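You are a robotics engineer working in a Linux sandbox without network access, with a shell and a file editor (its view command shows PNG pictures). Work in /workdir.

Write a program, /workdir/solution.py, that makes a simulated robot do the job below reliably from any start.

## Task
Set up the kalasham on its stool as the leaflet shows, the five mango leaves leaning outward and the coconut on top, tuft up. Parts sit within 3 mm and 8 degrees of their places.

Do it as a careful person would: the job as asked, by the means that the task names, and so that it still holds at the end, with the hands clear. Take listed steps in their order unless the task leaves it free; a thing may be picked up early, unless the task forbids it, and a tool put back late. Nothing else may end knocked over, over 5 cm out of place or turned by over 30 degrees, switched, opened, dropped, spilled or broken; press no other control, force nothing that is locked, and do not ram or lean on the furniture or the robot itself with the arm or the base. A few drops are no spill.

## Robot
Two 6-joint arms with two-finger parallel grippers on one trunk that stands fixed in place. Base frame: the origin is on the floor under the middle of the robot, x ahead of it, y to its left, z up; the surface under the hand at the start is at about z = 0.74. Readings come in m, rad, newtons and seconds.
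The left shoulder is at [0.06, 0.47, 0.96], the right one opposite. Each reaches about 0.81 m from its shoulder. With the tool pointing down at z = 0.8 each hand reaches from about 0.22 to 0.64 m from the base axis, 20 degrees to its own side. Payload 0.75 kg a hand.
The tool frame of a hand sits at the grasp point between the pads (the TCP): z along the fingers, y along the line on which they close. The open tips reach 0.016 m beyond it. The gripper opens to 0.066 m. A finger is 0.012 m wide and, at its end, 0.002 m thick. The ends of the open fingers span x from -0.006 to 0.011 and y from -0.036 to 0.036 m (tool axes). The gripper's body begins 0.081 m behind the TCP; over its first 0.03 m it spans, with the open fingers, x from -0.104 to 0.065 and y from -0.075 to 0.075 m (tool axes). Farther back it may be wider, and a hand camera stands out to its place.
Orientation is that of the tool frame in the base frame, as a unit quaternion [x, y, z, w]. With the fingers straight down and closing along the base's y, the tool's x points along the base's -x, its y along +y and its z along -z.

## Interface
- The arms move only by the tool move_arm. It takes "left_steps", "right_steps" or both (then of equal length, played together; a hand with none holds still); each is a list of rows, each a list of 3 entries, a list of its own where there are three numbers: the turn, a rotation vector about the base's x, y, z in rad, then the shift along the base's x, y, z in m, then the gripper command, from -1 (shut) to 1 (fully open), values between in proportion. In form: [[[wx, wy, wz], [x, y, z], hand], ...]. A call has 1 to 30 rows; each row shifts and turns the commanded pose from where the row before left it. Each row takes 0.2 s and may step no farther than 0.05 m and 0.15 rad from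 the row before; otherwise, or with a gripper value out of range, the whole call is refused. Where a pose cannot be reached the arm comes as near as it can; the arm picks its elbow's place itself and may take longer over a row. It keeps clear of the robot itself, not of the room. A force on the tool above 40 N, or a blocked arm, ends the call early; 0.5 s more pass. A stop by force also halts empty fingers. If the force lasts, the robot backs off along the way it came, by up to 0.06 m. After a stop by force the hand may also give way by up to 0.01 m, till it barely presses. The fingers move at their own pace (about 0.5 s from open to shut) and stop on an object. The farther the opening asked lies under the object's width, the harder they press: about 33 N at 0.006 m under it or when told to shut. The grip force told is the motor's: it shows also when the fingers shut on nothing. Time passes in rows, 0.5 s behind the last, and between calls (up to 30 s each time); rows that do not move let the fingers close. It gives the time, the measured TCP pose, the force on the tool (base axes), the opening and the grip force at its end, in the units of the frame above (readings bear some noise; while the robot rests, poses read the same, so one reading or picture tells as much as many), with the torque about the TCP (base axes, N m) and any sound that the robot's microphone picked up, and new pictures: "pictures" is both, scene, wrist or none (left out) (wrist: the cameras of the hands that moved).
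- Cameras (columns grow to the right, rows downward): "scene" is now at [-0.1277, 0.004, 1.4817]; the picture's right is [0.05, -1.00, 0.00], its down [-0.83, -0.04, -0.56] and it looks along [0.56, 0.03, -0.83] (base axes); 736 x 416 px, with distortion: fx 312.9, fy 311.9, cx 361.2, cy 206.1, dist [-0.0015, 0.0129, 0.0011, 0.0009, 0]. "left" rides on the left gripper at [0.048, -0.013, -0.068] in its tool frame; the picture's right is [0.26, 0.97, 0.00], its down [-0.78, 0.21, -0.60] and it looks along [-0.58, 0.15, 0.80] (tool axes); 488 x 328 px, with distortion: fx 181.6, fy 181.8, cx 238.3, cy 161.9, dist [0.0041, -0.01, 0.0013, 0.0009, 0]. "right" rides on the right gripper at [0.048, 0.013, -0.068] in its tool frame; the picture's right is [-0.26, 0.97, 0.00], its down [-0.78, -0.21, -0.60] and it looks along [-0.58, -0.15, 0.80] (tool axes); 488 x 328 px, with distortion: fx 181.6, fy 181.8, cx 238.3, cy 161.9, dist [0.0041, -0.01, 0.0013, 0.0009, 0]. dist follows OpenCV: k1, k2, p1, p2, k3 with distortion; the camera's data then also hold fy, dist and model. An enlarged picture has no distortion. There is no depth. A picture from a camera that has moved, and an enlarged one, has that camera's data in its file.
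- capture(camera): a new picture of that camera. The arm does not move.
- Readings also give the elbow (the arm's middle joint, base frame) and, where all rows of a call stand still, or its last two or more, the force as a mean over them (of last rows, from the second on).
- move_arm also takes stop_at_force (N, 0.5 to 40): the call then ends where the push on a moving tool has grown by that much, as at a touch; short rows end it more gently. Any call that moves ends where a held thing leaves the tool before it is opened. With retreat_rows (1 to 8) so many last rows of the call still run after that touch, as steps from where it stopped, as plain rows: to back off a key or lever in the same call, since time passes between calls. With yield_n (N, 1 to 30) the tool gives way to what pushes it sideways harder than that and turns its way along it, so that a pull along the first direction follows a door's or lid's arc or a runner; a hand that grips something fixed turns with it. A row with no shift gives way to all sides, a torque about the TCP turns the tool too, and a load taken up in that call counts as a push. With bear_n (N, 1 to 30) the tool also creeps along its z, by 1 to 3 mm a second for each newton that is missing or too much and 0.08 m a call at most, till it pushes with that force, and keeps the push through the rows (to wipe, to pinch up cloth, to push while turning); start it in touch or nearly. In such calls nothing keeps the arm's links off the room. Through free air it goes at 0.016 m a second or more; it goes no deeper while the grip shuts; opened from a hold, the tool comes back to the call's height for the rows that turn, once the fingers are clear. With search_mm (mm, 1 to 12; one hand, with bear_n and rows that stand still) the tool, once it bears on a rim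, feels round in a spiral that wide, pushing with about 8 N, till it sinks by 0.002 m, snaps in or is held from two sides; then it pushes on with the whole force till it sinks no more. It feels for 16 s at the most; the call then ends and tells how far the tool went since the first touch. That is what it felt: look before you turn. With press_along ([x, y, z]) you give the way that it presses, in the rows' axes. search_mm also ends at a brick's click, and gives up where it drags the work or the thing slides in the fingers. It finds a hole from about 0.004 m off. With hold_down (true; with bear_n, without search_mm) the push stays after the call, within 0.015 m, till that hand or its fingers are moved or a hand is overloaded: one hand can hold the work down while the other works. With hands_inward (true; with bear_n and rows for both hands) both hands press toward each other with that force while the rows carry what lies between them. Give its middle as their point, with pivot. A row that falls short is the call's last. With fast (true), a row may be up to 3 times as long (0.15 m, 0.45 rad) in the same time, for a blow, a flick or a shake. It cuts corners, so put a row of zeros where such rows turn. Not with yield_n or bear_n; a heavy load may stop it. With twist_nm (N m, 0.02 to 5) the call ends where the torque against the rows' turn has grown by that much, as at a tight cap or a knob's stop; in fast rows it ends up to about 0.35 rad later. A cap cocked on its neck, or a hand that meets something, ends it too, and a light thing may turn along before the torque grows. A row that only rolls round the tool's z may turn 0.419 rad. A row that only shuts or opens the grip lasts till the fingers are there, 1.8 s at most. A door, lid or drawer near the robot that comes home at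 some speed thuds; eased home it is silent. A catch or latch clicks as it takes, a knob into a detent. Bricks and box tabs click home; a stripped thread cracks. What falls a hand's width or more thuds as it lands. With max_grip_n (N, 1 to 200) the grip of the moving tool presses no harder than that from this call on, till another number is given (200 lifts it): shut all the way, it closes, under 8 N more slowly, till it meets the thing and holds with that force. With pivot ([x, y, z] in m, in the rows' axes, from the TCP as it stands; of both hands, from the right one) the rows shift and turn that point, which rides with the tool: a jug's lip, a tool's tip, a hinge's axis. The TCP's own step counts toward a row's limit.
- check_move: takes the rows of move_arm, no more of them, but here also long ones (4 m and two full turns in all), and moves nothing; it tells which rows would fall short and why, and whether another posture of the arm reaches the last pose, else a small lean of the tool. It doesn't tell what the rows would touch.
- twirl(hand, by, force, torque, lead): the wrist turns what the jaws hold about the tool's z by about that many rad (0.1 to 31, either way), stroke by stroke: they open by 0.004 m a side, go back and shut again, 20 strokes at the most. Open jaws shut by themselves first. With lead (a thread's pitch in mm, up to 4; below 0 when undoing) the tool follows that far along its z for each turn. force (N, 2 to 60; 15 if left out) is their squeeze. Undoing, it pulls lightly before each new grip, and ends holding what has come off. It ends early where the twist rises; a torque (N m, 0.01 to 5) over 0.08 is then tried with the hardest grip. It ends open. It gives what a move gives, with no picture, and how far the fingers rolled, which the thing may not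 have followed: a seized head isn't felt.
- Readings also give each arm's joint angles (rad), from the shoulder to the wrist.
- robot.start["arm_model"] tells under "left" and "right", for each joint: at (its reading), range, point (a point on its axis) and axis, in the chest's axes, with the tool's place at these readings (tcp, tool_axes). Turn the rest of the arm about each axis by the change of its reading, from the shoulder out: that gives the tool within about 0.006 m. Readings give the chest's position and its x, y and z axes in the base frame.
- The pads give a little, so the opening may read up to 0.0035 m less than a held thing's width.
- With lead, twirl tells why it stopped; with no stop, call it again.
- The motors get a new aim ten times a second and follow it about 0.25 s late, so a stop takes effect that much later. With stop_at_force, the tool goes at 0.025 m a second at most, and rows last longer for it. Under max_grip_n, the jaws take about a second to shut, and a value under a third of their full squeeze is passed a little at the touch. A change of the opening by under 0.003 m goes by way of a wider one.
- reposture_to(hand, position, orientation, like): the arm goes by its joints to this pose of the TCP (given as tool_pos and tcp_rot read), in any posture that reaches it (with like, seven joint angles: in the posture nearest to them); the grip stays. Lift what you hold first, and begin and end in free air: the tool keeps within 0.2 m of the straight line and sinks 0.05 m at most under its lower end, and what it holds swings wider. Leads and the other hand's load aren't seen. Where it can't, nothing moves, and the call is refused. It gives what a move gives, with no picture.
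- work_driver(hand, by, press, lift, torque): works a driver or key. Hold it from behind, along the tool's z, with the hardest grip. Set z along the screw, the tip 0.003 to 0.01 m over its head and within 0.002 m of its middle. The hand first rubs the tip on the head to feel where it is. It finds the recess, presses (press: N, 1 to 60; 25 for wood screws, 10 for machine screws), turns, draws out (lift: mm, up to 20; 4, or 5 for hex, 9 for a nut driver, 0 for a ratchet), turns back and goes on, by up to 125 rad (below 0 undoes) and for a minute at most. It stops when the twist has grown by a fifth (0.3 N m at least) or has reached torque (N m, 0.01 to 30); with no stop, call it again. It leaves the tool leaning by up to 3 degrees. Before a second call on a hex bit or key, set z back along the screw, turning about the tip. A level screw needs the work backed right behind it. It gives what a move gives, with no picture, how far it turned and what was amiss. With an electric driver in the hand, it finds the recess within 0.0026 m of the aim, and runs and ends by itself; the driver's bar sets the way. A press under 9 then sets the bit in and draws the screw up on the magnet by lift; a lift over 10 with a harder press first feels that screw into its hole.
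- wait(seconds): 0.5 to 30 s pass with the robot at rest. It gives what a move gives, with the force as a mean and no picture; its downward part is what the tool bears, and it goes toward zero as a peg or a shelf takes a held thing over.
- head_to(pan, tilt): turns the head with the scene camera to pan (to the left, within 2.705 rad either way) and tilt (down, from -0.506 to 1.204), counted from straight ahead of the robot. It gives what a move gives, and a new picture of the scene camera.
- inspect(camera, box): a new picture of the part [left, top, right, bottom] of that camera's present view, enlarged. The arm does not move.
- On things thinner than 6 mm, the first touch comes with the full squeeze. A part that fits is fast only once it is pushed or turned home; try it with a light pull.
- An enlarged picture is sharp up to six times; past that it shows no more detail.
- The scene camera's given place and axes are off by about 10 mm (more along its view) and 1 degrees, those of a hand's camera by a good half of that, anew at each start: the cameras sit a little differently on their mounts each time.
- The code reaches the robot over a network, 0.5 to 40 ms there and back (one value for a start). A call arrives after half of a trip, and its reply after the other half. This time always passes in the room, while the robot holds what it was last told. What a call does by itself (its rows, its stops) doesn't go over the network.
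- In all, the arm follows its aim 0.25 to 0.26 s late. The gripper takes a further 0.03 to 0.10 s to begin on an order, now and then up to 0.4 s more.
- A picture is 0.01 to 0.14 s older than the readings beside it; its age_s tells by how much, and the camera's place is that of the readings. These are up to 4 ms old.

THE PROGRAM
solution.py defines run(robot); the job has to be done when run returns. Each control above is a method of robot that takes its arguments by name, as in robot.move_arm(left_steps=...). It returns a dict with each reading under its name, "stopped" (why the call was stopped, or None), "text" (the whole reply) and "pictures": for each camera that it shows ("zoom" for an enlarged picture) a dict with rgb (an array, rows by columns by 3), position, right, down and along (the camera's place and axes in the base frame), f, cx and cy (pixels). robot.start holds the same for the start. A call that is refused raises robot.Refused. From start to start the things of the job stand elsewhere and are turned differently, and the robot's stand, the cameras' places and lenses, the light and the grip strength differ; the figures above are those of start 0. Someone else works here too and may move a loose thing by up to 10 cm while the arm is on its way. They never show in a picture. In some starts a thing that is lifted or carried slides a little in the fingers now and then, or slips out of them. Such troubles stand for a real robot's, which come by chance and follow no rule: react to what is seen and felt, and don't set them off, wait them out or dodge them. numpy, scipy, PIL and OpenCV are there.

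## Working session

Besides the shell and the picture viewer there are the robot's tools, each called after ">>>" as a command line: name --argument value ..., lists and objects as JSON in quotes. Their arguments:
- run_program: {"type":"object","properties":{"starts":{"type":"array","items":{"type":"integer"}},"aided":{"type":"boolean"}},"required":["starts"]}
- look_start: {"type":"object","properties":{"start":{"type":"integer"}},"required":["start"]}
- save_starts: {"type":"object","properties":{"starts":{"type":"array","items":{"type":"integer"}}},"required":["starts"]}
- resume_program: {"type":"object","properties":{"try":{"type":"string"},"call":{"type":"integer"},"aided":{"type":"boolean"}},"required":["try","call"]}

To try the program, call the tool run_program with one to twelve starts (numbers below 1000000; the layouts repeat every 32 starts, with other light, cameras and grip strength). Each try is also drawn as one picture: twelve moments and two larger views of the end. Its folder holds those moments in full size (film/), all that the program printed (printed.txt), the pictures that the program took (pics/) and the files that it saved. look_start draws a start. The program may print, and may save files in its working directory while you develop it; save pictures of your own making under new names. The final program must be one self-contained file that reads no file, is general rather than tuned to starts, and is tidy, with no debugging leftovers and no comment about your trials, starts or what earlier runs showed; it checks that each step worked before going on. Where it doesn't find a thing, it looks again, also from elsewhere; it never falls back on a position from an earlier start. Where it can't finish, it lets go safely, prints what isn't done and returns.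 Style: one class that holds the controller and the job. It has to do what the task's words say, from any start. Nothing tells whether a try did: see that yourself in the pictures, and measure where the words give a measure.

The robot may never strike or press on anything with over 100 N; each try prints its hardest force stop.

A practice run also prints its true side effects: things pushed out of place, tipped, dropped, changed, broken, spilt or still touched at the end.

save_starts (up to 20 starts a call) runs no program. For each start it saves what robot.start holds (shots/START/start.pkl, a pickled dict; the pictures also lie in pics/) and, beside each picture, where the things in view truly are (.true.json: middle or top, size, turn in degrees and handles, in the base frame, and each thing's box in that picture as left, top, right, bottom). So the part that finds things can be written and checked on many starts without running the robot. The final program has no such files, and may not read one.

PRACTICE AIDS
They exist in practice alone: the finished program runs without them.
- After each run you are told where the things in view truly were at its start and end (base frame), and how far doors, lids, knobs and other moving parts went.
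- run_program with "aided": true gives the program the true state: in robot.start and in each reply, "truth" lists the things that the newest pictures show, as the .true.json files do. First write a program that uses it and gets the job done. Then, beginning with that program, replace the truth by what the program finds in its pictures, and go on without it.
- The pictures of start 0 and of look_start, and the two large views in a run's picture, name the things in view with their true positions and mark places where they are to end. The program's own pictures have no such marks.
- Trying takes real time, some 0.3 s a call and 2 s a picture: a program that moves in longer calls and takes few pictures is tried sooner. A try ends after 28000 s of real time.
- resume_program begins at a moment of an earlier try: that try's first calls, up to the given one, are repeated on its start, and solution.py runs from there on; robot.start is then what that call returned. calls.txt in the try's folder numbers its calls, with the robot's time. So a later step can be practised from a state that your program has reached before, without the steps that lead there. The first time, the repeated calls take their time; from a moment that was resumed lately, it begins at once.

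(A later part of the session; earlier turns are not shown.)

```bash
cd /workdir && cat src/m_core.py src/n_route.py src/p_look.py
```

```text
# ---------------------------------------------------------------- the controller and the job

class Setback(Exception):
    """A step didn't work out; the job looks again and goes on from what it sees."""


class Kalasham:
    """Builds the kalasham: it looks, plans, moves, and checks each step in its pictures."""

    patience = 30

    def __init__(self, robot):
        self.robot, self.reply = robot, robot.start
        self.random = np.random.default_rng(1)
        self.lens = {name: robot.start['pictures'][name] for name in ('scene',) + HANDS}
        self.mount = {hand: inverse(self.read_frame(hand)) @ camera_frame(self.lens[hand]) for hand in HANDS}
        self.nominal = {hand: make_arm(hand, self.mount[hand]) for hand in HANDS}
        self.arm = dict(self.nominal)
        self.head = camera_frame(self.lens['scene'])
        self.opening = {hand: WIDEST for hand in HANDS}
        self.held, self.idle_force = dict.fromkeys(HANDS), dict.fromkeys(HANDS, 0)
        self.wanted, self.drag, self.aim = {}, {}, {}
        for hand in HANDS:
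            self.start_over(hand)
        self.shapes = make_shapes()
        self.grasps = {kind: make_grasps(kind, self.shapes[kind]) for kind in SEATS}
        self.at = dict(trunk=np.eye(4))
        self.white = {}
        self.done, self.latest, self.placings = [], None, dict.fromkeys(PARTS, 0)
        self.tried, self.misses, self.blanks = [], [], []
        self.relays, self.crowds = {}, {}
        self.clearings, self.ready, self.unsure = 0, False, False

    # ------------------------------------------------------------ readings and motion

    def read_frame(self, hand):
        return frame(Rotation.from_quat(self.reply[hand + '_tcp_rot']).as_matrix(), self.reply[hand + '_tool_pos'])

    def posture(self, hand, read=None):
        """The motor angles, from the tool's frame as it is read, which is finer than the joint readings."""
        joints = np.delete(self.reply[hand + '_joint angles'], 2) * np.where([1, 0, 0, 1, 0, 1], -SIDE[hand], 1)
        if abs(joints[4]) < 0.1:
            return joints
        read = self.read_frame(hand) if read is None else read
        return joints + wrap(postures(self.nominal[hand], read, np.sign(joints[4])) - joints)

    def tool(self, hand):
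        """Where the tool really is."""
        return linkage(self.arm[hand], self.posture(hand))[0]

    def width(self, hand):
        return self.reply[hand + '_grip_width']

    def empty(self, hand):
        """Whether the fingers are shut on nothing: on the thinnest blade they press harder than on each other."""
        return self.width(hand) < EMPTY and self.reply[hand + '_finger_force'] < 1.13 * self.idle_force[hand]

    def reach(self, hand, T):
        """The posture for a tool frame."""
        q = postures(self.arm[hand], T)
        if np.min(slack(q)) < -0.05:
            raise Setback(f'the {hand} hand cannot reach there')
        return q

    def asked(self, hand, q):
        """The frame to ask for, so that the soft joints come to a posture."""
        arm = self.nominal[hand]
        return linkage(arm, q + FRICTION * self.drag[hand] + SAG * levers(arm, q, -0.1 * UP))[0]

    def start_over(self, hand):
        """Takes the arm's present posture for the one that it was sent to."""
        self.wanted[hand], self.drag[hand] = self.posture(hand), np.zeros(6)
        self.learn(hand, 0)

    def learn(self, hand, share):
        """Allows for a share of the last miss in the moves that follow."""
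        self.aim[hand] = self.asked(hand, self.wanted[hand] + share * (self.posture(hand) - self.wanted[hand]))

    def play(self, hand, way, still=0, **options):
        """Sends postures as rows, one each, and then rows that stand still."""
        grip = float(np.clip(2 * self.opening[hand] / WIDEST - 1, -1, 1))
        rows = []
        for q in way:
            self.drag[hand] = np.clip(self.drag[hand] + (q - self.wanted[hand]) / 0.004, -1, 1)
            last, T = self.aim[hand], self.asked(hand, q)
            self.wanted[hand], self.aim[hand] = q, T
            turn, shift = rotvec(T[:3, :3] @ last[:3, :3].T), (T - last)[:3, 3]
            count = int(max(length(turn) / 0.148, length(shift) / 0.049)) + 1
            rows += [[(turn / count).tolist(), (shift / count).tolist(), grip]] * count
        rows += [[[0, 0, 0], [0, 0, 0], grip]] * still
        for first in range(0, len(rows), 30):
            try:
                self.reply = self.robot.move_arm(**{hand + '_steps': rows[first:first + 30]}, **options)
            except self.robot.Refused as refusal:
                self.start_over(hand)
                raise Setback(f'a move of the {hand} arm was refused') from refusal
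            if self.reply['stopped'] or 'out of reach' in self.reply['text']:
                self.start_over(hand)
                if 'left the tool' in self.reply['text']:
                    self.held[hand] = None
                raise Setback(f'the {hand} arm stopped: {self.reply["stopped"] or "out of reach"}')

    def paced(self, hand, corners, pace=1.0):
        """Postures a row apart along a way from the last one through the corners, eased at both ends."""
        corners = np.vstack([self.wanted[hand], corners])
        fine = np.vstack([np.linspace(a, b, 24, endpoint=False) for a, b in zip(corners, corners[1:])] + [corners[-1]])
        T = linkage(self.nominal[hand], fine)[0]
        turn = length(rotvec(T[1:, :3, :3] @ np.swapaxes(T[:-1, :3, :3], 1, 2)))
        cost = np.max([length(np.diff(T[:, :3, 3], axis=0)) / 0.04, turn / 0.13,
                       np.abs(np.diff(fine, axis=0)).max(1) / 0.16], 0) / pace
        done = np.r_[0, np.cumsum(cost + 1e-9)]
        count = int(np.ceil(done[-1] + 0.7))
        shares = np.minimum(0.5 + 0.5 * np.minimum(np.arange(count), np.arange(count)[::-1]), 1)
        shares = shares if shares.sum() >= done[-1] else np.r_[shares[:1], 1, shares[1:]]
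        at = np.cumsum(shares) / shares.sum() * done[-1]
        return np.column_stack([np.interp(at, done, column) for column in fine.T])

    def move(self, hand, corners, pace=1.0, still=0):
        self.play(hand, self.paced(hand, corners, pace), still)

    def glide(self, hand, *frames, pace=0.15, still=1):
        """Moves the tool slowly and straight through frames near by."""
        self.move(hand, self.reach(hand, np.array(frames)), pace, still)

    def miss(self, hand, goal, point):
        """How far a point that rides with the tool is from where a tool frame would have it."""
        return carry(self.tool(hand), point) - carry(goal, point)

    def settle(self, hand, goal, onward, point=FINGERTIP, limit=0.8 * MM):
        """Brings the tool exactly to a frame, each joint running up the way that it will go on."""
        q, line = self.reach(hand, goal), unit((onward - goal)[:3, 3])
        run_up = np.where(self.reach(hand, onward) > q, -RUN_UP, RUN_UP)
        sideways = self.across(hand, q, q + run_up, point, line)
        run_up = run_up * np.clip(6 * MM / sideways, 0.6, 1)
        for attempt in range(6):
            way = list(self.paced(hand, q + run_up, 0.4))
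            self.play(hand, way + [q + run_up * share for share in (1, 0.65, 0.3, 0)], still=2)
            off = self.miss(hand, goal, point)
            if length(off - 0.6 * line * (off @ line)) < limit * (1 + attempt / 8):
                break
            self.learn(hand, 1 if attempt == 0 else 0.6)

    def across(self, hand, a, b, point, line):
        return length(np.cross(np.diff(carry(linkage(self.arm[hand], [a, b])[0], point), axis=0)[0], line))

    def grip(self, hand, opening, **options):
        self.opening[hand] = min(opening, WIDEST)
        self.play(hand, [], still=5, **options)

    # ------------------------------------------------------------ looking

    def eye(self, camera):
        """A view without a picture: what the camera would show now."""
        blind = [part for hand in HANDS for part in self.limbs(hand)[:1 if hand == camera else None]]
        view = dict(lens_view(self.lens[camera], self.head), camera=camera, blind=blind,
                    doubt=VIEW_DOUBT[camera != 'scene'])
        if camera != 'scene':
            view.update(q=self.posture(camera), T=self.tool(camera) @ self.arm[camera]['mount'])
        return view

    def look(self, camera, points=None, box=None):
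        """An enlarged picture that holds the points, as a view from where the camera really is."""
        eye = self.eye(camera)
        size = np.array(eye['rgb'].shape[1::-1])
        if points is not None:
            uv = np.clip(project(eye, points), 0, size)
            half = np.clip(((uv.max(0) - uv.min(0)) / 2 / size).max(), 1 / 12, 0.5) * size
            middle = np.clip((uv.max(0) + uv.min(0)) / 2, half, size - half)
            box = np.r_[middle - half, middle + half]
        box = [int(round(x)) for x in ((0, 0, *size) if box is None else box)]
        picture = self.robot.inspect(camera=camera, box=box)['pictures']['zoom']
        return dict(eye, **lens_view(picture, eye['T']), white=self.white.get(camera))

    def overview(self):
        """The whole work area through the head's camera, put together from enlarged pictures."""
        size = np.array(self.lens['scene']['rgb'].shape[1::-1])
        uv = np.clip(project(self.eye('scene'), WORK_AREA), 0, size)
        tile = size // 4
        counts = np.ceil((uv.max(0) - uv.min(0)) / (tile - 4)).astype(int)
        low = np.minimum(uv.min(0), size - tile)
        high = np.maximum(uv.max(0) - tile, low)
        corners = np.column_stack(combinations(*[np.linspace(*span) for span in zip(low, high, counts)])).astype(int)
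        return dict(mosaic([self.look('scene', box=np.r_[corner, corner + tile]) for corner in corners]), doubt=doubt(0, 0))

    # ------------------------------------------------------------ keeping clear

    def shape(self, name):
        return self.shapes[kind_of(name)]

    def holder(self, name):
        return next((hand for hand in HANDS if self.held[hand] and self.held[hand][0] == name), None)

    def where(self, name):
        """A thing's frame, also while it is held."""
        hand = self.holder(name)
        return self.at[name] if hand is None else self.tool(hand) @ self.held[hand][1]

    def note(self, name, T):
        if kind_of(name) in ('ring', 'marigold') and T[2, 2] < 0:
            T = T @ frame(spin(0, np.pi))
        hand = self.holder(name)
        if hand is None:
            self.at[name] = T
        else:
            self.held[hand] = (name, inverse(self.tool(hand)) @ T)

    def middle(self, name):
        return carry(self.where(name), self.shape(name)['middle'])

    def solids(self, *but):
        """The things that stand or lie somewhere, with their frames."""
        return [(self.shape(name), T) for name, T in self.at.items() if name not in but]

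    def limbs(self, hand, q=None, opening=None):
        """An arm's parts with their frames, the fingers first."""
        T, elbow = linkage(self.arm[hand], self.posture(hand) if q is None else q)
        wrist = carry(T, -WRIST_TO_TCP * UP)
        return [(make_fingers(self.width(hand) if opening is None else opening), T), (make_housing(), T),
                (make_limb(elbow, wrist), np.eye(4)), (make_limb(self.arm[hand]['shoulder'], elbow), np.eye(4))]

    def loads(self, *but):
        """What the hands hold, with its frames."""
        return [(self.shape(held[0]), self.where(held[0])) for held in self.held.values() if held and held[0] not in but]

    def obstacles(self, hand):
        return self.solids() + self.limbs(OTHER[hand]) + self.loads(*(self.held[hand] or ())[:1])

    def clearance(self, hand, q, things, opening=None, carried=None):
        """For each posture, the room that the arm has beyond what it should have."""
        T, elbow = linkage(self.arm[hand], q)
        if opening is None:
            opening = max(self.width(hand), self.opening[hand])
        forearm = np.linspace(elbow, carry(T, -WRIST_TO_TCP * UP), 7, axis=-2)
        free = np.minimum(gripper_room(T, opening, things), room(forearm, things, 0.08).min(-1) - 0.05)
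        if carried is not None:
            free = np.minimum(free, room(carry(T @ carried[1], self.shape(carried[0])['sparse']), things).min(-1) - 4 * MM)
        return free

    def sway(self, hand, a, b, q):
        """How far postures tip the tool beyond what the change from posture a to b calls for."""
        a, b, q = (linkage(self.arm[hand], posture)[0][..., 2, :3] for posture in (a, b, q))
        return (angle(q, a) + angle(q, b) - angle(a, b)) / 2

    def route(self, hand, goal, sway):
        """Corners of a clear way to a posture on which the tool sways no more than so far, or None."""
        arm, start, things = self.arm[hand], self.posture(hand), self.obstacles(hand)
        least = min(self.clearance(hand, np.array([start, goal]), things, carried=self.held[hand]).min() - 2 * MM, 0)

        def clear(a, b):
            """Only near its ends may the way be as tight as they are."""
            q = np.linspace(a, b, int(travel(a, b) / 0.012) + 2)
            needed = np.minimum(least + 0.15 * np.minimum(travel(q, start), travel(q, goal)), 10 * MM)
            return self.sway(hand, start, goal, q).max() < sway and all(
                (self.clearance(hand, q[part], things, carried=self.held[hand]) >= needed[part]).all()
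                for part in (slice(1, None, 5), slice(None)))

        if clear(start, goal):
            return [goal]
        reached = ([[start]], [[goal]])
        for attempt in range(160):
            mine, theirs = reached[attempt % 2], reached[1 - attempt % 2]
            way = mine[self.random.integers(len(mine))] if attempt > 40 else mine[0]
            step = self.random.normal([0, -0.3, 0, 0, 0, 0], [0.12, 0.15, 0.25, 0.2, 0.25, 0.2])
            step += self.random.uniform(0, 0.3) * (rest_posture(hand) - way[-1])
            via = np.clip(way[-1] + step * self.random.uniform(0.4, 1 + attempt / 60), LOWEST + 0.2, HIGHEST - 0.1)
            if sway < np.pi:
                last, T = linkage(arm, [way[-1], via])[0]
                via = postures(arm, frame(spin(2, self.random.normal(0, 0.5)) @ last[:3, :3], T[:3, 3]))
            if slack(via) < 0.05 or via[2] < LOWEST[2] + 0.18 or not clear(way[-1], via):
                continue
            mine.append(way + [via])
            for rest in sorted(theirs, key=lambda other: travel(other[-1], via))[:3]:
                if clear(via, rest[-1]):
                    corners = way + [via] + rest[::-1]
                    return (corners[::-1] if attempt % 2 else corners)[1:]
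        return None

    def go(self, hand, goal, still=0):
        """Takes an arm to a posture, round whatever is in the way; a heavy load stays as upright as it can."""
        if travel(goal, self.wanted[hand]) < 1e-3 and not still:
            return
        heavy = self.held[hand] and self.held[hand][0] in HEAVY
        for sway in (14 * DEG, 28 * DEG, 4) if heavy else (4,):
< truncated lines 284-296 >
...R, spots * [1, SIDE[hand], 1]))
        q = q[slack(q) > 0.1]
        q = q[np.argsort(travel(q, self.wanted[hand]))[:40]]
        q = q[self.clearance(hand, q, self.obstacles(hand), carried=self.held[hand]) > 13 * MM]
        self.go(hand, q[0] if len(q) else rest_posture(hand), still=3)

    def viewpoints(self, hand, target, near, far, lowest, count=1500):
        """Postures within reach from which a hand's camera sees a point ahead of its fingers."""
        rise, distance = self.random.uniform(lowest, 85 * DEG, count), self.random.uniform(near, far, (count, 1))
        out = heading(self.random.uniform(0, 2 * np.pi, count)) * np.cos(rise)[:, None] + np.sin(rise)[:, None] * UP
        R = axes(-out, self.random.standard_normal((count, 3))) @ spin(0, -self.random.uniform(12, 24, count) * DEG)
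        q = postures(self.arm[hand], frame(R, target + out * distance) @ inverse(self.arm[hand]['mount']))
        return q[slack(q) > 0.08]

    # ------------------------------------------------------------ finding and measuring

    def ground(self):
        return [(self.shape(name), self.at[name]) for name in ('table', 'board', 'rack', 'stand', 'stool')]

    def over_stool(self, spot):
        return length((spot - self.at['stool'][:3, 3])[:2]) < 0.1 and spot[2] > self.at['stool'][2, 3]

    def veiled(self, views, *but):
        """The views with all that could hide something in them but the named things."""
        things = self.solids(*FURNITURE, *but) + self.loads(*but)
        return [dict(view, blind=view['blind'] + things) for view in views]

    def looks(self, posts, points):
        """Views from posts: cameras, each with a posture that its hand is to take first, or with None."""
        views = [self.look(camera, points) for camera, q in posts if q is None]
        for hand, q in sorted([post for post in posts if post[1] is not None],
                              key=lambda post: travel(post[1], self.wanted[post[0]])):
            if travel(q, self.wanted[hand]) > 1e-3:
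                self.go(hand, q, still=3)
            views.append(self.look(hand, points))
        return views

    def views(self, cameras, points, *but):
        return self.veiled([self.look(camera, points) for camera in cameras], *but)

    def extent(self, name, margin=10 * MM):
        P = carry(self.where(name), self.shape(name)['sparse'])
        return np.vstack([P + margin * way for way in np.vstack([np.eye(3), -np.eye(3)])])

    def measure(self, spreads, views, tries=4, others=()):
        """Fits things (name: doubt) to views and notes those that are there. Gives the worth of each fit.

        A fit that suits one view alone counts for less, and is sought again along that view's line of sight.
        Last, other frames are tried for the first thing."""
        parts, best = [(self.shape(name), self.where(name), spread) for name, spread in spreads.items()], None
        shape, T, spread = parts[0]
        for attempt in range(tries + len(others)):
            parts[0] = (shape, T, spread * (1 + attempt / 3))
            if attempt >= tries:
                parts[0] = (shape, others[attempt - tries], doubt(2.5 * MM, 5 * DEG))
            elif attempt % 2:
                surest = views[np.argmax([match * min(count, 25) for match, count in best[0]['per_view']])]
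                sight = np.r_[unit(carry(T, shape['middle']) - surest['T'][:3, 3]), 0, 0, 0]
                parts[0] = (shape, best[0]['T'], 0.7 * spread + np.outer(sight, sight) * 4 * MM)
            results, moved = fit(parts, views, seed=attempt)
            results = [rated(kind_of(name), self.shape(name), result, moved) for name, result in zip(spreads, results)]
            matches = sorted(match for match, count in results[0]['per_view'] if count > 20)
            results[0]['worth'] *= np.interp(([1] + matches)[-2:][0], [0.25, 0.5], [0.7, 1])
            if best is None or results[0]['worth'] > best[0]['worth']:
                best = results
            if best[0]['worth'] > 0.6:
                break
        for name, result in zip(spreads, best):
            if result['worth'] > SURE:
                self.note(name, result['T'])
        return [result['worth'] for result in best]

    def see(self, views, kind, near=None, least=0.4):
        """Notes the loose parts of a kind that views show, in place of those they should have shown. Gives their names."""
        loose = [name for name in PARTS if kind_of(name) == kind and name not in self.done and not self.holder(name)]
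        former = [self.at.pop(name) for name in loose
                  if name in self.at and (near is None or kind != 'leaf' or length(self.middle(name) - near) < 0.09)]
        missing = [name for name in loose if name not in self.at]
        known, ground, level = self.solids(*FURNITURE), self.ground(), FELT
        if near is not None and kind != 'leaf' and self.over_stool(near):
            known, level = self.solids(*FURNITURE, 'stool'), self.at['stool'][2, 3]
            ground += [(self.shape(name), self.at[name]) for name in self.done]
        blanks = [spot for sought, spot in self.blanks if sought == kind]
        found = find(views, kind, self.shapes[kind], len(missing), known + self.loads(), ground, self.at['board'], level,
                     near, former, least, blanks)
        if level == FELT and kind != 'leaf':
            found = [result for result in found if not self.over_stool(carry(result['T'], self.shapes[kind]['middle']))]
        for name, result in zip(missing, found):
            self.note(name, result['T'])
        return missing[:len(found)]

    def loose(self, kind):
        """The parts of a kind that are known to lie about."""
        return [name for name in PARTS if kind_of(name) == kind and name in self.at and name not in self.done]

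    def survey(self, view, kinds=('coconut', 'pot', 'collar', 'marigold', 'ring', 'leaf')):
        """Notes the loose parts in an overview, the plain ones first, so that no look-alike takes their place."""
        view = dict(view, T=self.head, white=self.white['scene'])
        for kind in [kind for kind in kinds if kind == 'leaf' or not self.see([view], kind, least=0.62)]:
            self.see([view], kind)

    def furnish(self, view):
        """Notes the board, and what stands by it, from the head's overview."""
        view = dict(view, T=self.head)
        view['white'] = table_white(view)
        board = None if view['white'] is None else guess_board(view)
        if board is None:
            raise Setback('the board is not in sight')
        (result,), _ = fit([(self.shapes['board'], board, doubt([4 * MM, 4 * MM, 0], [0, 0, DEG]))], [view])
        board = result['T']
        self.at.update(board=board, table=board, wall=board, rack=board, stand=board @ frame(p=(0.08, 0.31, 0.009)),
                       leaflet=guess_leaflet(view, board))
        for camera in ('scene',) + HANDS:
            white = table_white(view if camera == 'scene' else lens_view(self.lens[camera], camera_frame(self.lens[camera])), board)
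            self.white[camera] = self.white.get('scene', view['white']) if white is None else white

    def prepare(self):
        """Finds the board and the stool, calibrates on it and finds the parts."""
        for hand in HANDS:
            self.rest(hand)
            self.grip(hand, 0)
            self.idle_force[hand] = self.reply[hand + '_finger_force']
            self.grip(hand, WIDEST)
        view = self.overview()
        self.furnish(view)
        stool = guess_stool(view)
        if stool is None:
            raise Setback('the stool is not in sight')
        self.at['stool'] = stool
        if not self.calibrate():
            raise Setback('the cameras could not be calibrated on the stool')
        self.furnish(view)
        self.at['stool'] = self.squared(self.at['stool'], view)
        self.survey(view)
        self.ready = True

    def squared(self, stool, view):
        """The stool's frame turned by whole dots, so that it suits the stool's sides."""
        best = best_turn(self.shapes['stool'], stool, np.arange(4) * 22.5, [dict(view, T=self.head)])['T']
        turn = bearing((inverse(stool) @ best)[:3, 0])
        return stool @ frame(spin(2, turn - wrap(turn, 22.5 * DEG)))

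    def follow_stool(self):
        """Measures the stool again, looks for it if it has been moved, and takes what stands on it along."""
        old, level = self.at['stool'], doubt([2.5 * MM, 2.5 * MM, 0], [0, 0, 1.5 * DEG])
        if self.measure({'stool': level}, self.views(['scene'], self.extent('stool', 15 * MM), 'stool'))[0] < SURE:
            view = self.overview()
            stool = guess_stool(view)
            if stool is None:
                raise Setback('the stool is not in sight')
            stool = self.squared(stool, view)
            turn = wrap(bearing(stool[:3, 0]) - bearing(old[:3, 0]), 90 * DEG)
            self.at['stool'] = frame(spin(2, turn) @ old[:3, :3], np.r_[stool[:2, 3], old[2, 3]])
            for name in self.done:
                self.at[name] = self.at['stool'] @ inverse(old) @ self.at[name]
            self.measure({'stool': level}, self.views(['scene'], self.extent('stool', 15 * MM), 'stool'))

    def look_down(self, spot, face=None):
        """Views of a place on the table: from the nearer hand if one can see it, and from the head.

        The hand looks from above, and a little along the normal of a face; with none, from the head's side."""
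        face = unit(np.cross(UP, self.head[:3, 3] - spot)) if face is None else face
        points = spot + box_skin(0, np.array([0.12, 0.12, 0.02]), 1)
        for hand in HANDS:
            self.rest(hand)
        views = [self.look('scene', points)]
        for hand in sorted(HANDS, key=lambda hand: -SIDE[hand] * spot[1]):
            if self.held[hand]:
                continue
            self.opening[hand] = WIDEST
            q = self.viewpoints(hand, spot, 0.18, 0.24, 35 * DEG)[:200]
            q = q[self.clearance(hand, q, self.obstacles(hand)) > 10 * MM]
            eyes = (linkage(self.arm[hand], q)[0] @ self.arm[hand]['mount'])[:, :3, 3]
            others = [thing for thing in self.solids(*FURNITURE) if length(carry(thing[1], thing[0]['middle']) - spot) > 0.04]
            free = room(np.linspace(spot + 20 * MM * UP, eyes, 14), others).min(0)
            sight = unit(eyes - spot)
            worth = (np.minimum(free, 0.02) * 30 + 2 * sight[:, 2] + 1.5 * np.minimum(np.abs(sight @ face), 0.55)
                     - 0.5 * travel(q, self.wanted[hand]) + self.random.uniform(0, 0.1, len(q)))
            if len(q):
                self.go(hand, q[worth.argmax()], still=3)
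                return [self.look(hand, points)] + views
        return views

    def locate(self, name):
        """Looks at a loose part from close by. Gives the names of the parts of its kind that lie there."""
        spot, R = self.middle(name), self.at[name][:3, :3]
        face = R @ np.cross(EY, self.shapes['leaf']['along'][64]) if name in LEAVES else UP
        self.blanks = [blank for blank in self.blanks if length(blank[1] - spot) > 60 * MM]
        names = self.see(self.look_down(spot, face), kind_of(name), spot)
        if not names:
            self.blanks.append((kind_of(name), spot))
        return names

    def search(self, name):
        """Looks for a part that isn't where it was: with the head, then with the hands on the stool and along the table."""
        kind = kind_of(name)
        for hand in HANDS:
            self.rest(hand)
        overview = self.overview()
        self.survey(overview, [kind])
        y, x = combinations((-0.3, -0.45, -0.15, 0.0, 0.15, 0.3, 0.45), (0.09, -0.09))
        for spot in [self.at['stool'][:3, 3] + 30 * MM * UP, *carry(self.at['board'], np.column_stack([x, y, 0 * x]))]:
            if self.loose(kind):
                return
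            self.see(self.look_down(spot), kind, spot)
        if not self.loose(kind):
            # Something else may have been moved, so that it is taken to hide this part.
            self.blanks.clear()
            self.survey(overview)
            raise Setback(f'the {kind} is not to be found')

    def insight(self, camera, T, parts, focus, things):
        """What a camera at a frame would tell of where each of the parts (shape, frame) is about a point."""
        view, gains = dict(lens_view(self.lens[camera], T), blind=[]), []
        for shape, at in parts:
            others = before(view, shape, at, things + [part for part in parts if part[1] is not at])
            P, _, normal, _ = outline(view, shape, at, others)
            J = normal_motion(view, P, normal, focus)[:, :3] * np.exp(-length(P - focus) / 0.05)[:, None] * MM
            gains.append(J.T @ J * ((4.8 if camera == 'scene' else 2.7) * facing(view, shape, at)) ** 2)
        return np.array(gains)

    def best_view(self, hand, q, parts, focus, things, near, known=0):
        """Of some postures, one near a given one in which a hand's camera and the head's add most to what is known
        of parts (shape, frame) about a point. Gives it, and what each of the two cameras tells there."""
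        options = []
        for posture in q:
            limbs = self.limbs(hand, posture, self.opening[hand])
            mine = self.insight(hand, limbs[0][1] @ self.arm[hand]['mount'], parts, focus, things + limbs[:1])
            head = self.insight('scene', self.head, parts, focus, things + limbs)
            cost = blur(known + mine + head) + 0.3 * blur(mine) + 0.15 * travel(posture, near)
            options.append((cost, posture, mine, head))
        return min(options, key=lambda option: option[0])[1:]

    def lookouts(self, hand, parts, focus, things, known=0, enough=0.62):
        """Posts that tell where parts (shape, frame) are about a point: the head, and one or two of a free hand.

        One will do if it leaves little enough doubt and isn't alone in showing the first part."""
        self.opening[hand] = WIDEST
        q = self.viewpoints(hand, focus, 0.16, 0.26, 8 * DEG, 3000)[:300]
        q = q[self.clearance(hand, q, things + parts) > 12 * MM]
        eyes = (linkage(self.arm[hand], q)[0] @ self.arm[hand]['mount'])[:, :3, 3]
        in_sight = 20 * room(np.linspace(focus + 0.25 * (eyes - focus), eyes, 12), things).min(0)
        posts, other, near = [('scene', None)], self.head[:3, 3], self.wanted[hand]
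        for _ in range(min(len(q), 2)):
            promise = (np.sin(angle(eyes - focus, other - focus)) + in_sight - 0.3 * travel(q, near)
                       + self.random.uniform(0, 0.3, len(q)))
            near, mine, head = self.best_view(hand, q[np.argsort(-promise)[:12]], parts, focus, things, near, known)
            known, other = known + mine, eyes[travel(q, near).argmin()]
            posts.append((hand, near))
            if blur(known + head) < enough and blur((known - mine + head)[:1]) < 3.4:
                break
        return posts
```

```bash
cd /workdir && cat src/q_plan.py; sed -n 1,173p src/g_grasps.py | grep -n "def \|^[A-Z]" ; cat dev/v1.py dev/snap.py
```

```text
    # ------------------------------------------------------------ planning

    def seats(self, name):
        """The frames that a part may have in its place; a support that isn't in its own counts as being there."""
        kind, support = kind_of(name), SEATS[kind_of(name)].support
        base = self.at[support] if support in ['stool'] + self.done else self.seats(support)[0]
        base = base @ frame(p=SEATS[kind].height * UP)
        if kind == 'leaf':
            taken = [self.at[other][:3, 3] for other in self.done if other in LEAVES and other != name]
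            return np.array([T for T in base @ SOCKETS if all(length(T[:3, 3] - p) > 25 * MM for p in taken)])
        # One socket is to face the robot, as nearly as can be with a leaf pointing to a side of the stool.
        ahead = spin(2, np.pi + wrap(bearing(self.at['stool'][:3, 0]), 18 * DEG))
        return frame(ahead @ symmetries(kind)[:, :3, :3], base[:3, 3])

    def next_seats(self, name):
        """The seats to choose from now: the far sockets come first, as other leaves would bar the way to them."""
        seats = self.seats(name)
        far = (seats[:, 0, 3] > self.at['stool'][0, 3] + 20 * MM) & (name in LEAVES)
        return seats[far] if far.any() else seats

    def seat_for(self, name):
        """The seat that is nearest to a part as it is now."""
        seats, T = self.seats(name), self.where(name)
        if name == 'collar':
            seats = seats[0] @ frame(spin(2, np.arange(20) * 18 * DEG))
        seat = seats[length((seats - T).reshape(-1, 16)).argmin()]
        return seat if kind_of(name) in ('leaf', 'collar') else levelled(T, seat)

    def round_neck(self, name):
        """Whether a part is the marigold and lies or hangs round the pot's neck."""
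        return name == 'marigold' and name in self.at and max(np.divide(self.misfit(name)[:2], (15, 28))) < MM

    def ease(self, hand, ways, things, opening, graze=0):
        """What it costs the tool to pass each row of frames: infinite where joints or room don't allow it.

        With graze, so much of the room may be missing, at a high cost."""
        q = postures(self.arm[hand], np.stack(ways, 1))
        spare = np.minimum(slack(q).min(1), 0.9 - np.ptp(q, axis=1).max(1))
        free, opening = np.where(spare > 0.04, 1.0, -1.0), np.broadcast_to(opening, len(q))
        for key in range(len(ways)):
            live = np.flatnonzero(free > -graze)
            free[live] = np.minimum(free[live], self.clearance(hand, q[live, key], things, opening[live]))
        tight = np.exp(-np.abs(free) / (2.5 * MM)) + (free < 0) * (6 - free / (0.3 * MM))
        return np.where(free > -graze, np.exp(-np.abs(spare) / 0.15) + tight, np.inf)

    def placing(self, hand, name, holds, widths, goals=None):
        """The cost of setting a part down, for each way to hold it and each goal (its seats if none are given)."""
        seat = SEATS[kind_of(name)]
        hover, drop = (seat.hover, seat.drop) if goals is None else (10 * MM, 0)
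        goals = self.next_seats(name) if goals is None else goals
        tools = raised(goals @ holds[:, None], drop).reshape(-1, 4, 4)
        ways = [tools, raised(tools, hover - drop), raised(tools, hover - drop + 30 * MM), back(tools, 20 * MM),
                back(tools, 45 * MM)]
        opening = np.repeat(np.minimum(widths + 10 * MM, WIDEST), len(goals))
        return self.ease(hand, ways, self.solids(name), opening).reshape(len(holds), len(goals))

    def carrying(self, hand, name, start, tools):
        """The cost of carrying a part from postures to tool frames."""
        end = postures(self.arm[hand], tools)
        return 0.3 * travel(start, end) + (3 * self.sway(hand, start, end, (start + end) / 2) if name in HEAVY else 0)

    def relaying(self, hand, name):
        """For each grasp of a leaf in a hand, the cost of having it seated by way of the other hand."""
        grasps = self.grasps['leaf']
        if hand not in self.relays:
            direct = grasps['cost'] + self.placing(OTHER[hand], name, grasps['at'], grasps['width']).min(1)
            good = np.flatnonzero(direct < np.inf)
            good = good[np.argsort(direct[good])][::len(good) // 40 + 1]
            self.crowds.update({i: crowding(grasps, grasps['at'][i], grasps['width'][i]) for i in good if i not in self.crowds})
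            self.relays[hand] = np.min([np.full(len(direct), DETOUR + 2)] + [direct[i] + self.crowds[i] for i in good], 0)
        return DETOUR + self.relays[hand]

    def best_grasp(self, name, T, hands=HANDS, loyalty=0.3):
        """The cost, hand and grasp to take a part at a frame; best is one that can seat it without a change of grip."""
        kind, shape = kind_of(name), self.shape(name)
        grasps = askew(shape, self.grasps[kind], T) if kind == 'leaf' else all_round(kind, self.grasps[kind], T)
        things = self.solids(name) + [(shape, T)]
        tools, best = T @ grasps['at'], (np.inf, None, None)
        for failed in self.tried:
            grasps['cost'] = grasps['cost'] + 1.5 * np.exp(-length(tools[:, :3, 3] - failed[:3, 3]) / (15 * MM)
                                                           - angle(tools[:, :3, 2], failed[:3, 2]) / (30 * DEG))
        for hand in hands:
            ways = [back(tools, far) for far in (0, 10 * MM, 25 * MM, STANDOFF)]
            cost = self.ease(hand, ways, things, grasps['opening'], 2.5 * MM)
            if self.round_neck(name):
                level = raised(self.seat_for(name), 4 * MM) @ grasps['at']
                cost += self.ease(hand, [level, back(level, 25 * MM)], self.solids(name), grasps['opening'], 2.5 * MM)
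            lifted = postures(self.arm[hand], raised(tools, rise(kind, T)))
            live = np.flatnonzero((cost < np.inf) & (slack(lifted) > 0.04))
            if not len(live):
                continue
            usable = subset(grasps, live)
            _, first, like = np.unique(usable['number'], return_index=True, return_inverse=True)
            onward = self.placing(hand, name, usable['holds'][first], usable['width'][first])[like]
            onward += self.carrying(hand, name, lifted[live, None], self.next_seats(name) @ usable['holds'][:, None])
            onward = np.minimum(onward.min(1), self.relaying(hand, name)[usable['base']] if kind == 'leaf' else DETOUR)
            way = travel(postures(self.arm[hand], back(tools[live], STANDOFF)), self.wanted[hand])
            cost = cost[live] + usable['cost'] + onward + loyalty * way
            if cost.min() < best[0]:
                best = (cost.min(), hand, subset(usable, cost.argmin()))
        return best

    def foreseen(self, name, T):
        """The cost of taking a part at a frame once the stack has been built up to it."""
        present = self.at
        coming = [part for part in PARTS[:4] if part not in self.done and stage(part) < stage(name)]
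        self.at = dict(present, **{part: self.seats(part)[0] for part in coming})
        try:
            return self.best_grasp(name, T, loyalty=0)[0]
        finally:
            self.at = present

    def soon_barred(self, name):
        """Whether a leaf lies where it is much easier to take now than it will be beside the stack."""
        if 'collar' in self.done or name not in self.at or length(self.middle(name) - self.at['stool'][:3, 3]) > 0.2:
            return False
        later = self.foreseen(name, self.at[name])
        return later > 11 and self.best_grasp(name, self.at[name], loyalty=0)[0] < later - 3

    def meeting(self, giver):
        """A posture in which a hand can pass on the part that it holds, and the other hand's grasp; or None."""
        (name, G), taker = self.held[giver], OTHER[giver]
        grasps, giving = all_round(kind_of(name), self.grasps[kind_of(name)], np.eye(4)), inverse(G)
        cost = self.placing(taker, name, grasps['at'], grasps['width']).min(1)
        if name in LEAVES:
            cost = np.minimum(cost, self.relaying(taker, name))
        cost += grasps['cost'] + crowding(grasps, giving, self.width(giver))
        grasps, cost = subset(grasps, np.argsort(cost)[:24]), np.sort(cost)[:24]
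        spots = self.random.uniform((0.33, -0.3, 0.86), (0.55, 0.3, 1.0), (5000, 3))
        spots = spots[length((spots - self.at['stool'][:3, 3])[:, :2]) > 0.17]
        R = Rotation.from_quat(self.random.standard_normal((len(spots), 4))).as_matrix()
        frames = frame(R, spots - R @ self.shape(name)['middle'])
        frames = frames[slack(postures(self.arm[giver], frames @ giving)) > 0.15]
        mine, theirs = postures(self.arm[giver], frames @ giving), postures(self.arm[taker], frames[:, None] @ grasps['at'])
        total = (cost + np.exp(-slack(theirs) / 0.15) + (np.exp(-slack(mine) / 0.15) + 2 * frames[:, 2, 3]
                                                         + 0.3 * travel(mine, self.wanted[giver]))[:, None])
        for i, j in zip(*np.unravel_index(np.argsort(total, None)[:60], total.shape)):
            grasp, tool = subset(grasps, j), frames[i:i + 1] @ giving
            taking = frames[i:i + 1] @ grasp['at']
            if (total[i, j] + self.ease(taker, [taking, back(taking, STANDOFF)], self.solids() + self.limbs(giver, mine[i])[2:], WIDEST)
                    + self.ease(giver, [tool, back(tool, STANDOFF)], self.solids(), WIDEST))[0] < np.inf:
                return mine[i], grasp
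        return None

    def spare_place(self, hand):
        """A frame on the felt at which a hand can set its load down and it can be taken up better; or None."""
        name, G = self.held[hand]
        shape, board = self.shape(name), self.at['board']
        R = spin(2, np.arange(12) * 30 * DEG) @ spin(1, RESTS[kind_of(name)][0][0] * DEG)
        if name == 'coconut':
            goals = frame(R, self.at['stand'][:3, 3] - 6 * MM * UP)
            cost, = self.placing(hand, name, inverse(G)[None], np.array([self.width(hand)]), goals)
            if cost.min() < np.inf:
                return goals[cost.argmin()]
        if name in ('ring', 'marigold'):
            R = np.vstack([R, R @ spin(0, np.pi)])
        poses = [self.where(name)[:3, :3]] + [spin(0, roll * DEG) @ R[0] for roll in (35, -35, 70, -70) if name in LEAVES]
        askew = np.repeat([0, 2], [len(R), 12 * len(poses)])
        R = np.vstack([R] + [R[:12] @ R[0].T @ pose for pose in poses])
        x, y = combinations(np.linspace(-0.12, 0.12, 7), np.linspace(-0.34, 0.34, 18))
        spots = carry(board, np.column_stack([x, y, 0 * x]))
        disc = np.vstack([circle(shape['reach'] * share, 5 * MM, 16)[0] for share in (0.2, 0.5, 0.8)])
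        spots = spots[room(spots[:, None] + disc, self.solids(*FURNITURE), 0.05).min(1) > 12 * MM]
        heights = -((shape['skin'] - shape['middle']) @ R[:, 2].T).min(0)
        goals = frame(R, spots[:, None] + heights[:, None] * UP - R @ shape['middle']).reshape(-1, 4, 4)
        cost = self.placing(hand, name, inverse(G)[None], np.array([self.width(hand)]), goals).reshape(len(spots), -1) + askew
        usable = np.flatnonzero(cost.min(1) < np.inf)
        near = length(spots[usable] - self.at['stool'][:3, 3]) + self.random.uniform(0, 0.12, len(usable))
        options = [(cost[i].min(), goals[i * len(R) + cost[i].argmin()]) for i in usable[np.argsort(near)[:10]]]
        return min(options, key=lambda option: option[0] + self.foreseen(name, option[1]), default=(0, None))[1]

3:LEAVES = tuple(f'leaf{number}' for number in range(1, 6))
4:PARTS = ('ring', 'pot', 'marigold', 'collar') + LEAVES + ('coconut',)
5:HEAVY = ('pot', 'collar', 'coconut')
7:ROUND = dict(pot=39 * MM, coconut=25 * MM)
8:FURNITURE = ('table', 'board', 'wall', 'trunk')
11:Seat = namedtuple('Seat', 'support height hover entry drop stuck lean')
12:SEATS = {kind: Seat(support, *np.array(sizes) * MM, lean * DEG) for kind, support, *sizes, lean in (
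16:SOCKETS = frame(spin(2, np.arange(5) * 72 * DEG)) @ frame(p=(44.5 * MM, 0, 0))
17:FINGERTIP = np.array([3, 0, 16]) * MM
18:STANDOFF, LIFT = 60 * MM, 60 * MM
19:DETOUR, FULL_GRIP = 4.0, 200
22:def kind_of(name):
26:def stage(name):
31:def back(T, distance):
36:def raised(T, height):
40:def levelled(T, seat):
45:def paired(name, shift, turn):
51:def hanging(name, seat):
58:def symmetries(kind):
65:def pinches(kind, shape):
96:def make_grasps(kind, shape):
112:def subset(grasps, which):
116:def rise(kind, T):
121:def swivelled(at, turns, point=FINGERTIP):
127:def all_round(kind, grasps, T):
145:def askew(shape, grasps, T):
168:def crowding(grasps, at, width):
from snap import *
class T(Off):
    def turn_crown(s,views):
        t=time.time(); a=s.at['collar'].copy(); super().turn_crown(views); s.say('TURN %.1f  %.1fs'%(wrap(bearing(s.at['collar'][:3,0])-bearing(a[:3,0]))/DEG,time.time()-t))
for f in sys.argv[1:]:
    k,_=restore(f,loud=False,draw=False); k.__class__=T; print('==',f,k.done); k.latest=k.done[-1] if k.done else None
    try: k.review()
    except Exception as e: k.say('EXC',repr(e))
    print('\n'.join(l[:150] for l in k.lines if 'fit stool' not in l and not (l.startswith('  fit') and False)))
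"restores the program's state at a snapshot of a run"
import tools
from tools import *
exec(compile(open('/workdir/dev/rec.py').read(),'rec.py','exec'),tools.__dict__)
from tools import Dev, drawn, TRUE
from functools import cache
SHAPES=make_shapes(); GRASPS={k:make_grasps(k,SHAPES[k]) for k in SEATS}
log_of=cache(load_log)
class Again:
    "gives the logged replies again"
    def __init__(s,folder,n,truth): s.L=log_of(folder); s.n=n; s.truth=truth; s.start=s.L[0][2]
    def __getattr__(s,name):
        def call(**kw):
            s.n+=1; assert s.L[s.n][0]==name,(s.n,name); r=with_rgb(s.L[s.n][2]); s.truth=r.get('truth') or s.truth; return r
        return call
class Off(Dev):
    def say(s,*a): s.lines.append(' '.join(map(str,a))); s.loud and print(s.lines[-1])
    def snap(s,*a): pass
    def picture(s,tag,names,views):
        items=[(s.shape(n),s.where(n)) for n in names if n in s.at or s.holder(n)]
        if items and s.draw: s.shots.append(np.hstack([drawn(v,items) for v in views]))
    def unpacked(s,d):
        v=dict(d,blind=[(s.shapes[x] if isinstance(x,str) else getattr(tools,x[0])(*x[1:]),T) for x,T in d['blind']])
        if 'rgb' not in v: v['rgb']=cv2.imread(s.robot.L[d['call']][2]['pictures']['zoom']['file'])[...,::-1].copy()
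        return v
def restore(file,loud=True,draw=True):
    folder=os.path.dirname(os.path.dirname(file)); state,args,*truth=pickle.load(open(file,'rb')); k=Off.__new__(Off); k.tried=[]; k.unsure=False; k.latest=None; k.clearings=0; k.blanks=[]; k.misses=[]; k.idle_force=dict(left=0,right=0); k.astray={}; k.relays={}; k.crowds={}; k.placings=dict.fromkeys(PARTS,0); k.__dict__.update(state)
    k.shapes,k.grasps,k.loud,k.draw,k.lines,k.shots=SHAPES,GRASPS,loud,draw,[],[]; k.robot=Again(folder,int(os.path.basename(file)[:4]),truth[0] if truth else [])
    return k,args
def snaps(run,pat='*'): return sorted(glob.glob(f'/workdir/runs/{run}/snap/{pat}.pkl'))
def sheet(ims,cols=2,path='/tmp/v.png',scale=1):
    h=max(i.shape[0] for i in ims); w=max(i.shape[1] for i in ims); ims=[np.pad(i,((0,h-i.shape[0]),(0,w-i.shape[1]),(0,0))) for i in ims]; ims+=[0*ims[0]]*(-len(ims)%cols)
    cv2.imwrite(path,cv2.resize(np.vstack([np.hstack(ims[i:i+cols]) for i in range(0,len(ims),cols)]),None,fx=scale,fy=scale,interpolation=cv2.INTER_AREA))
```

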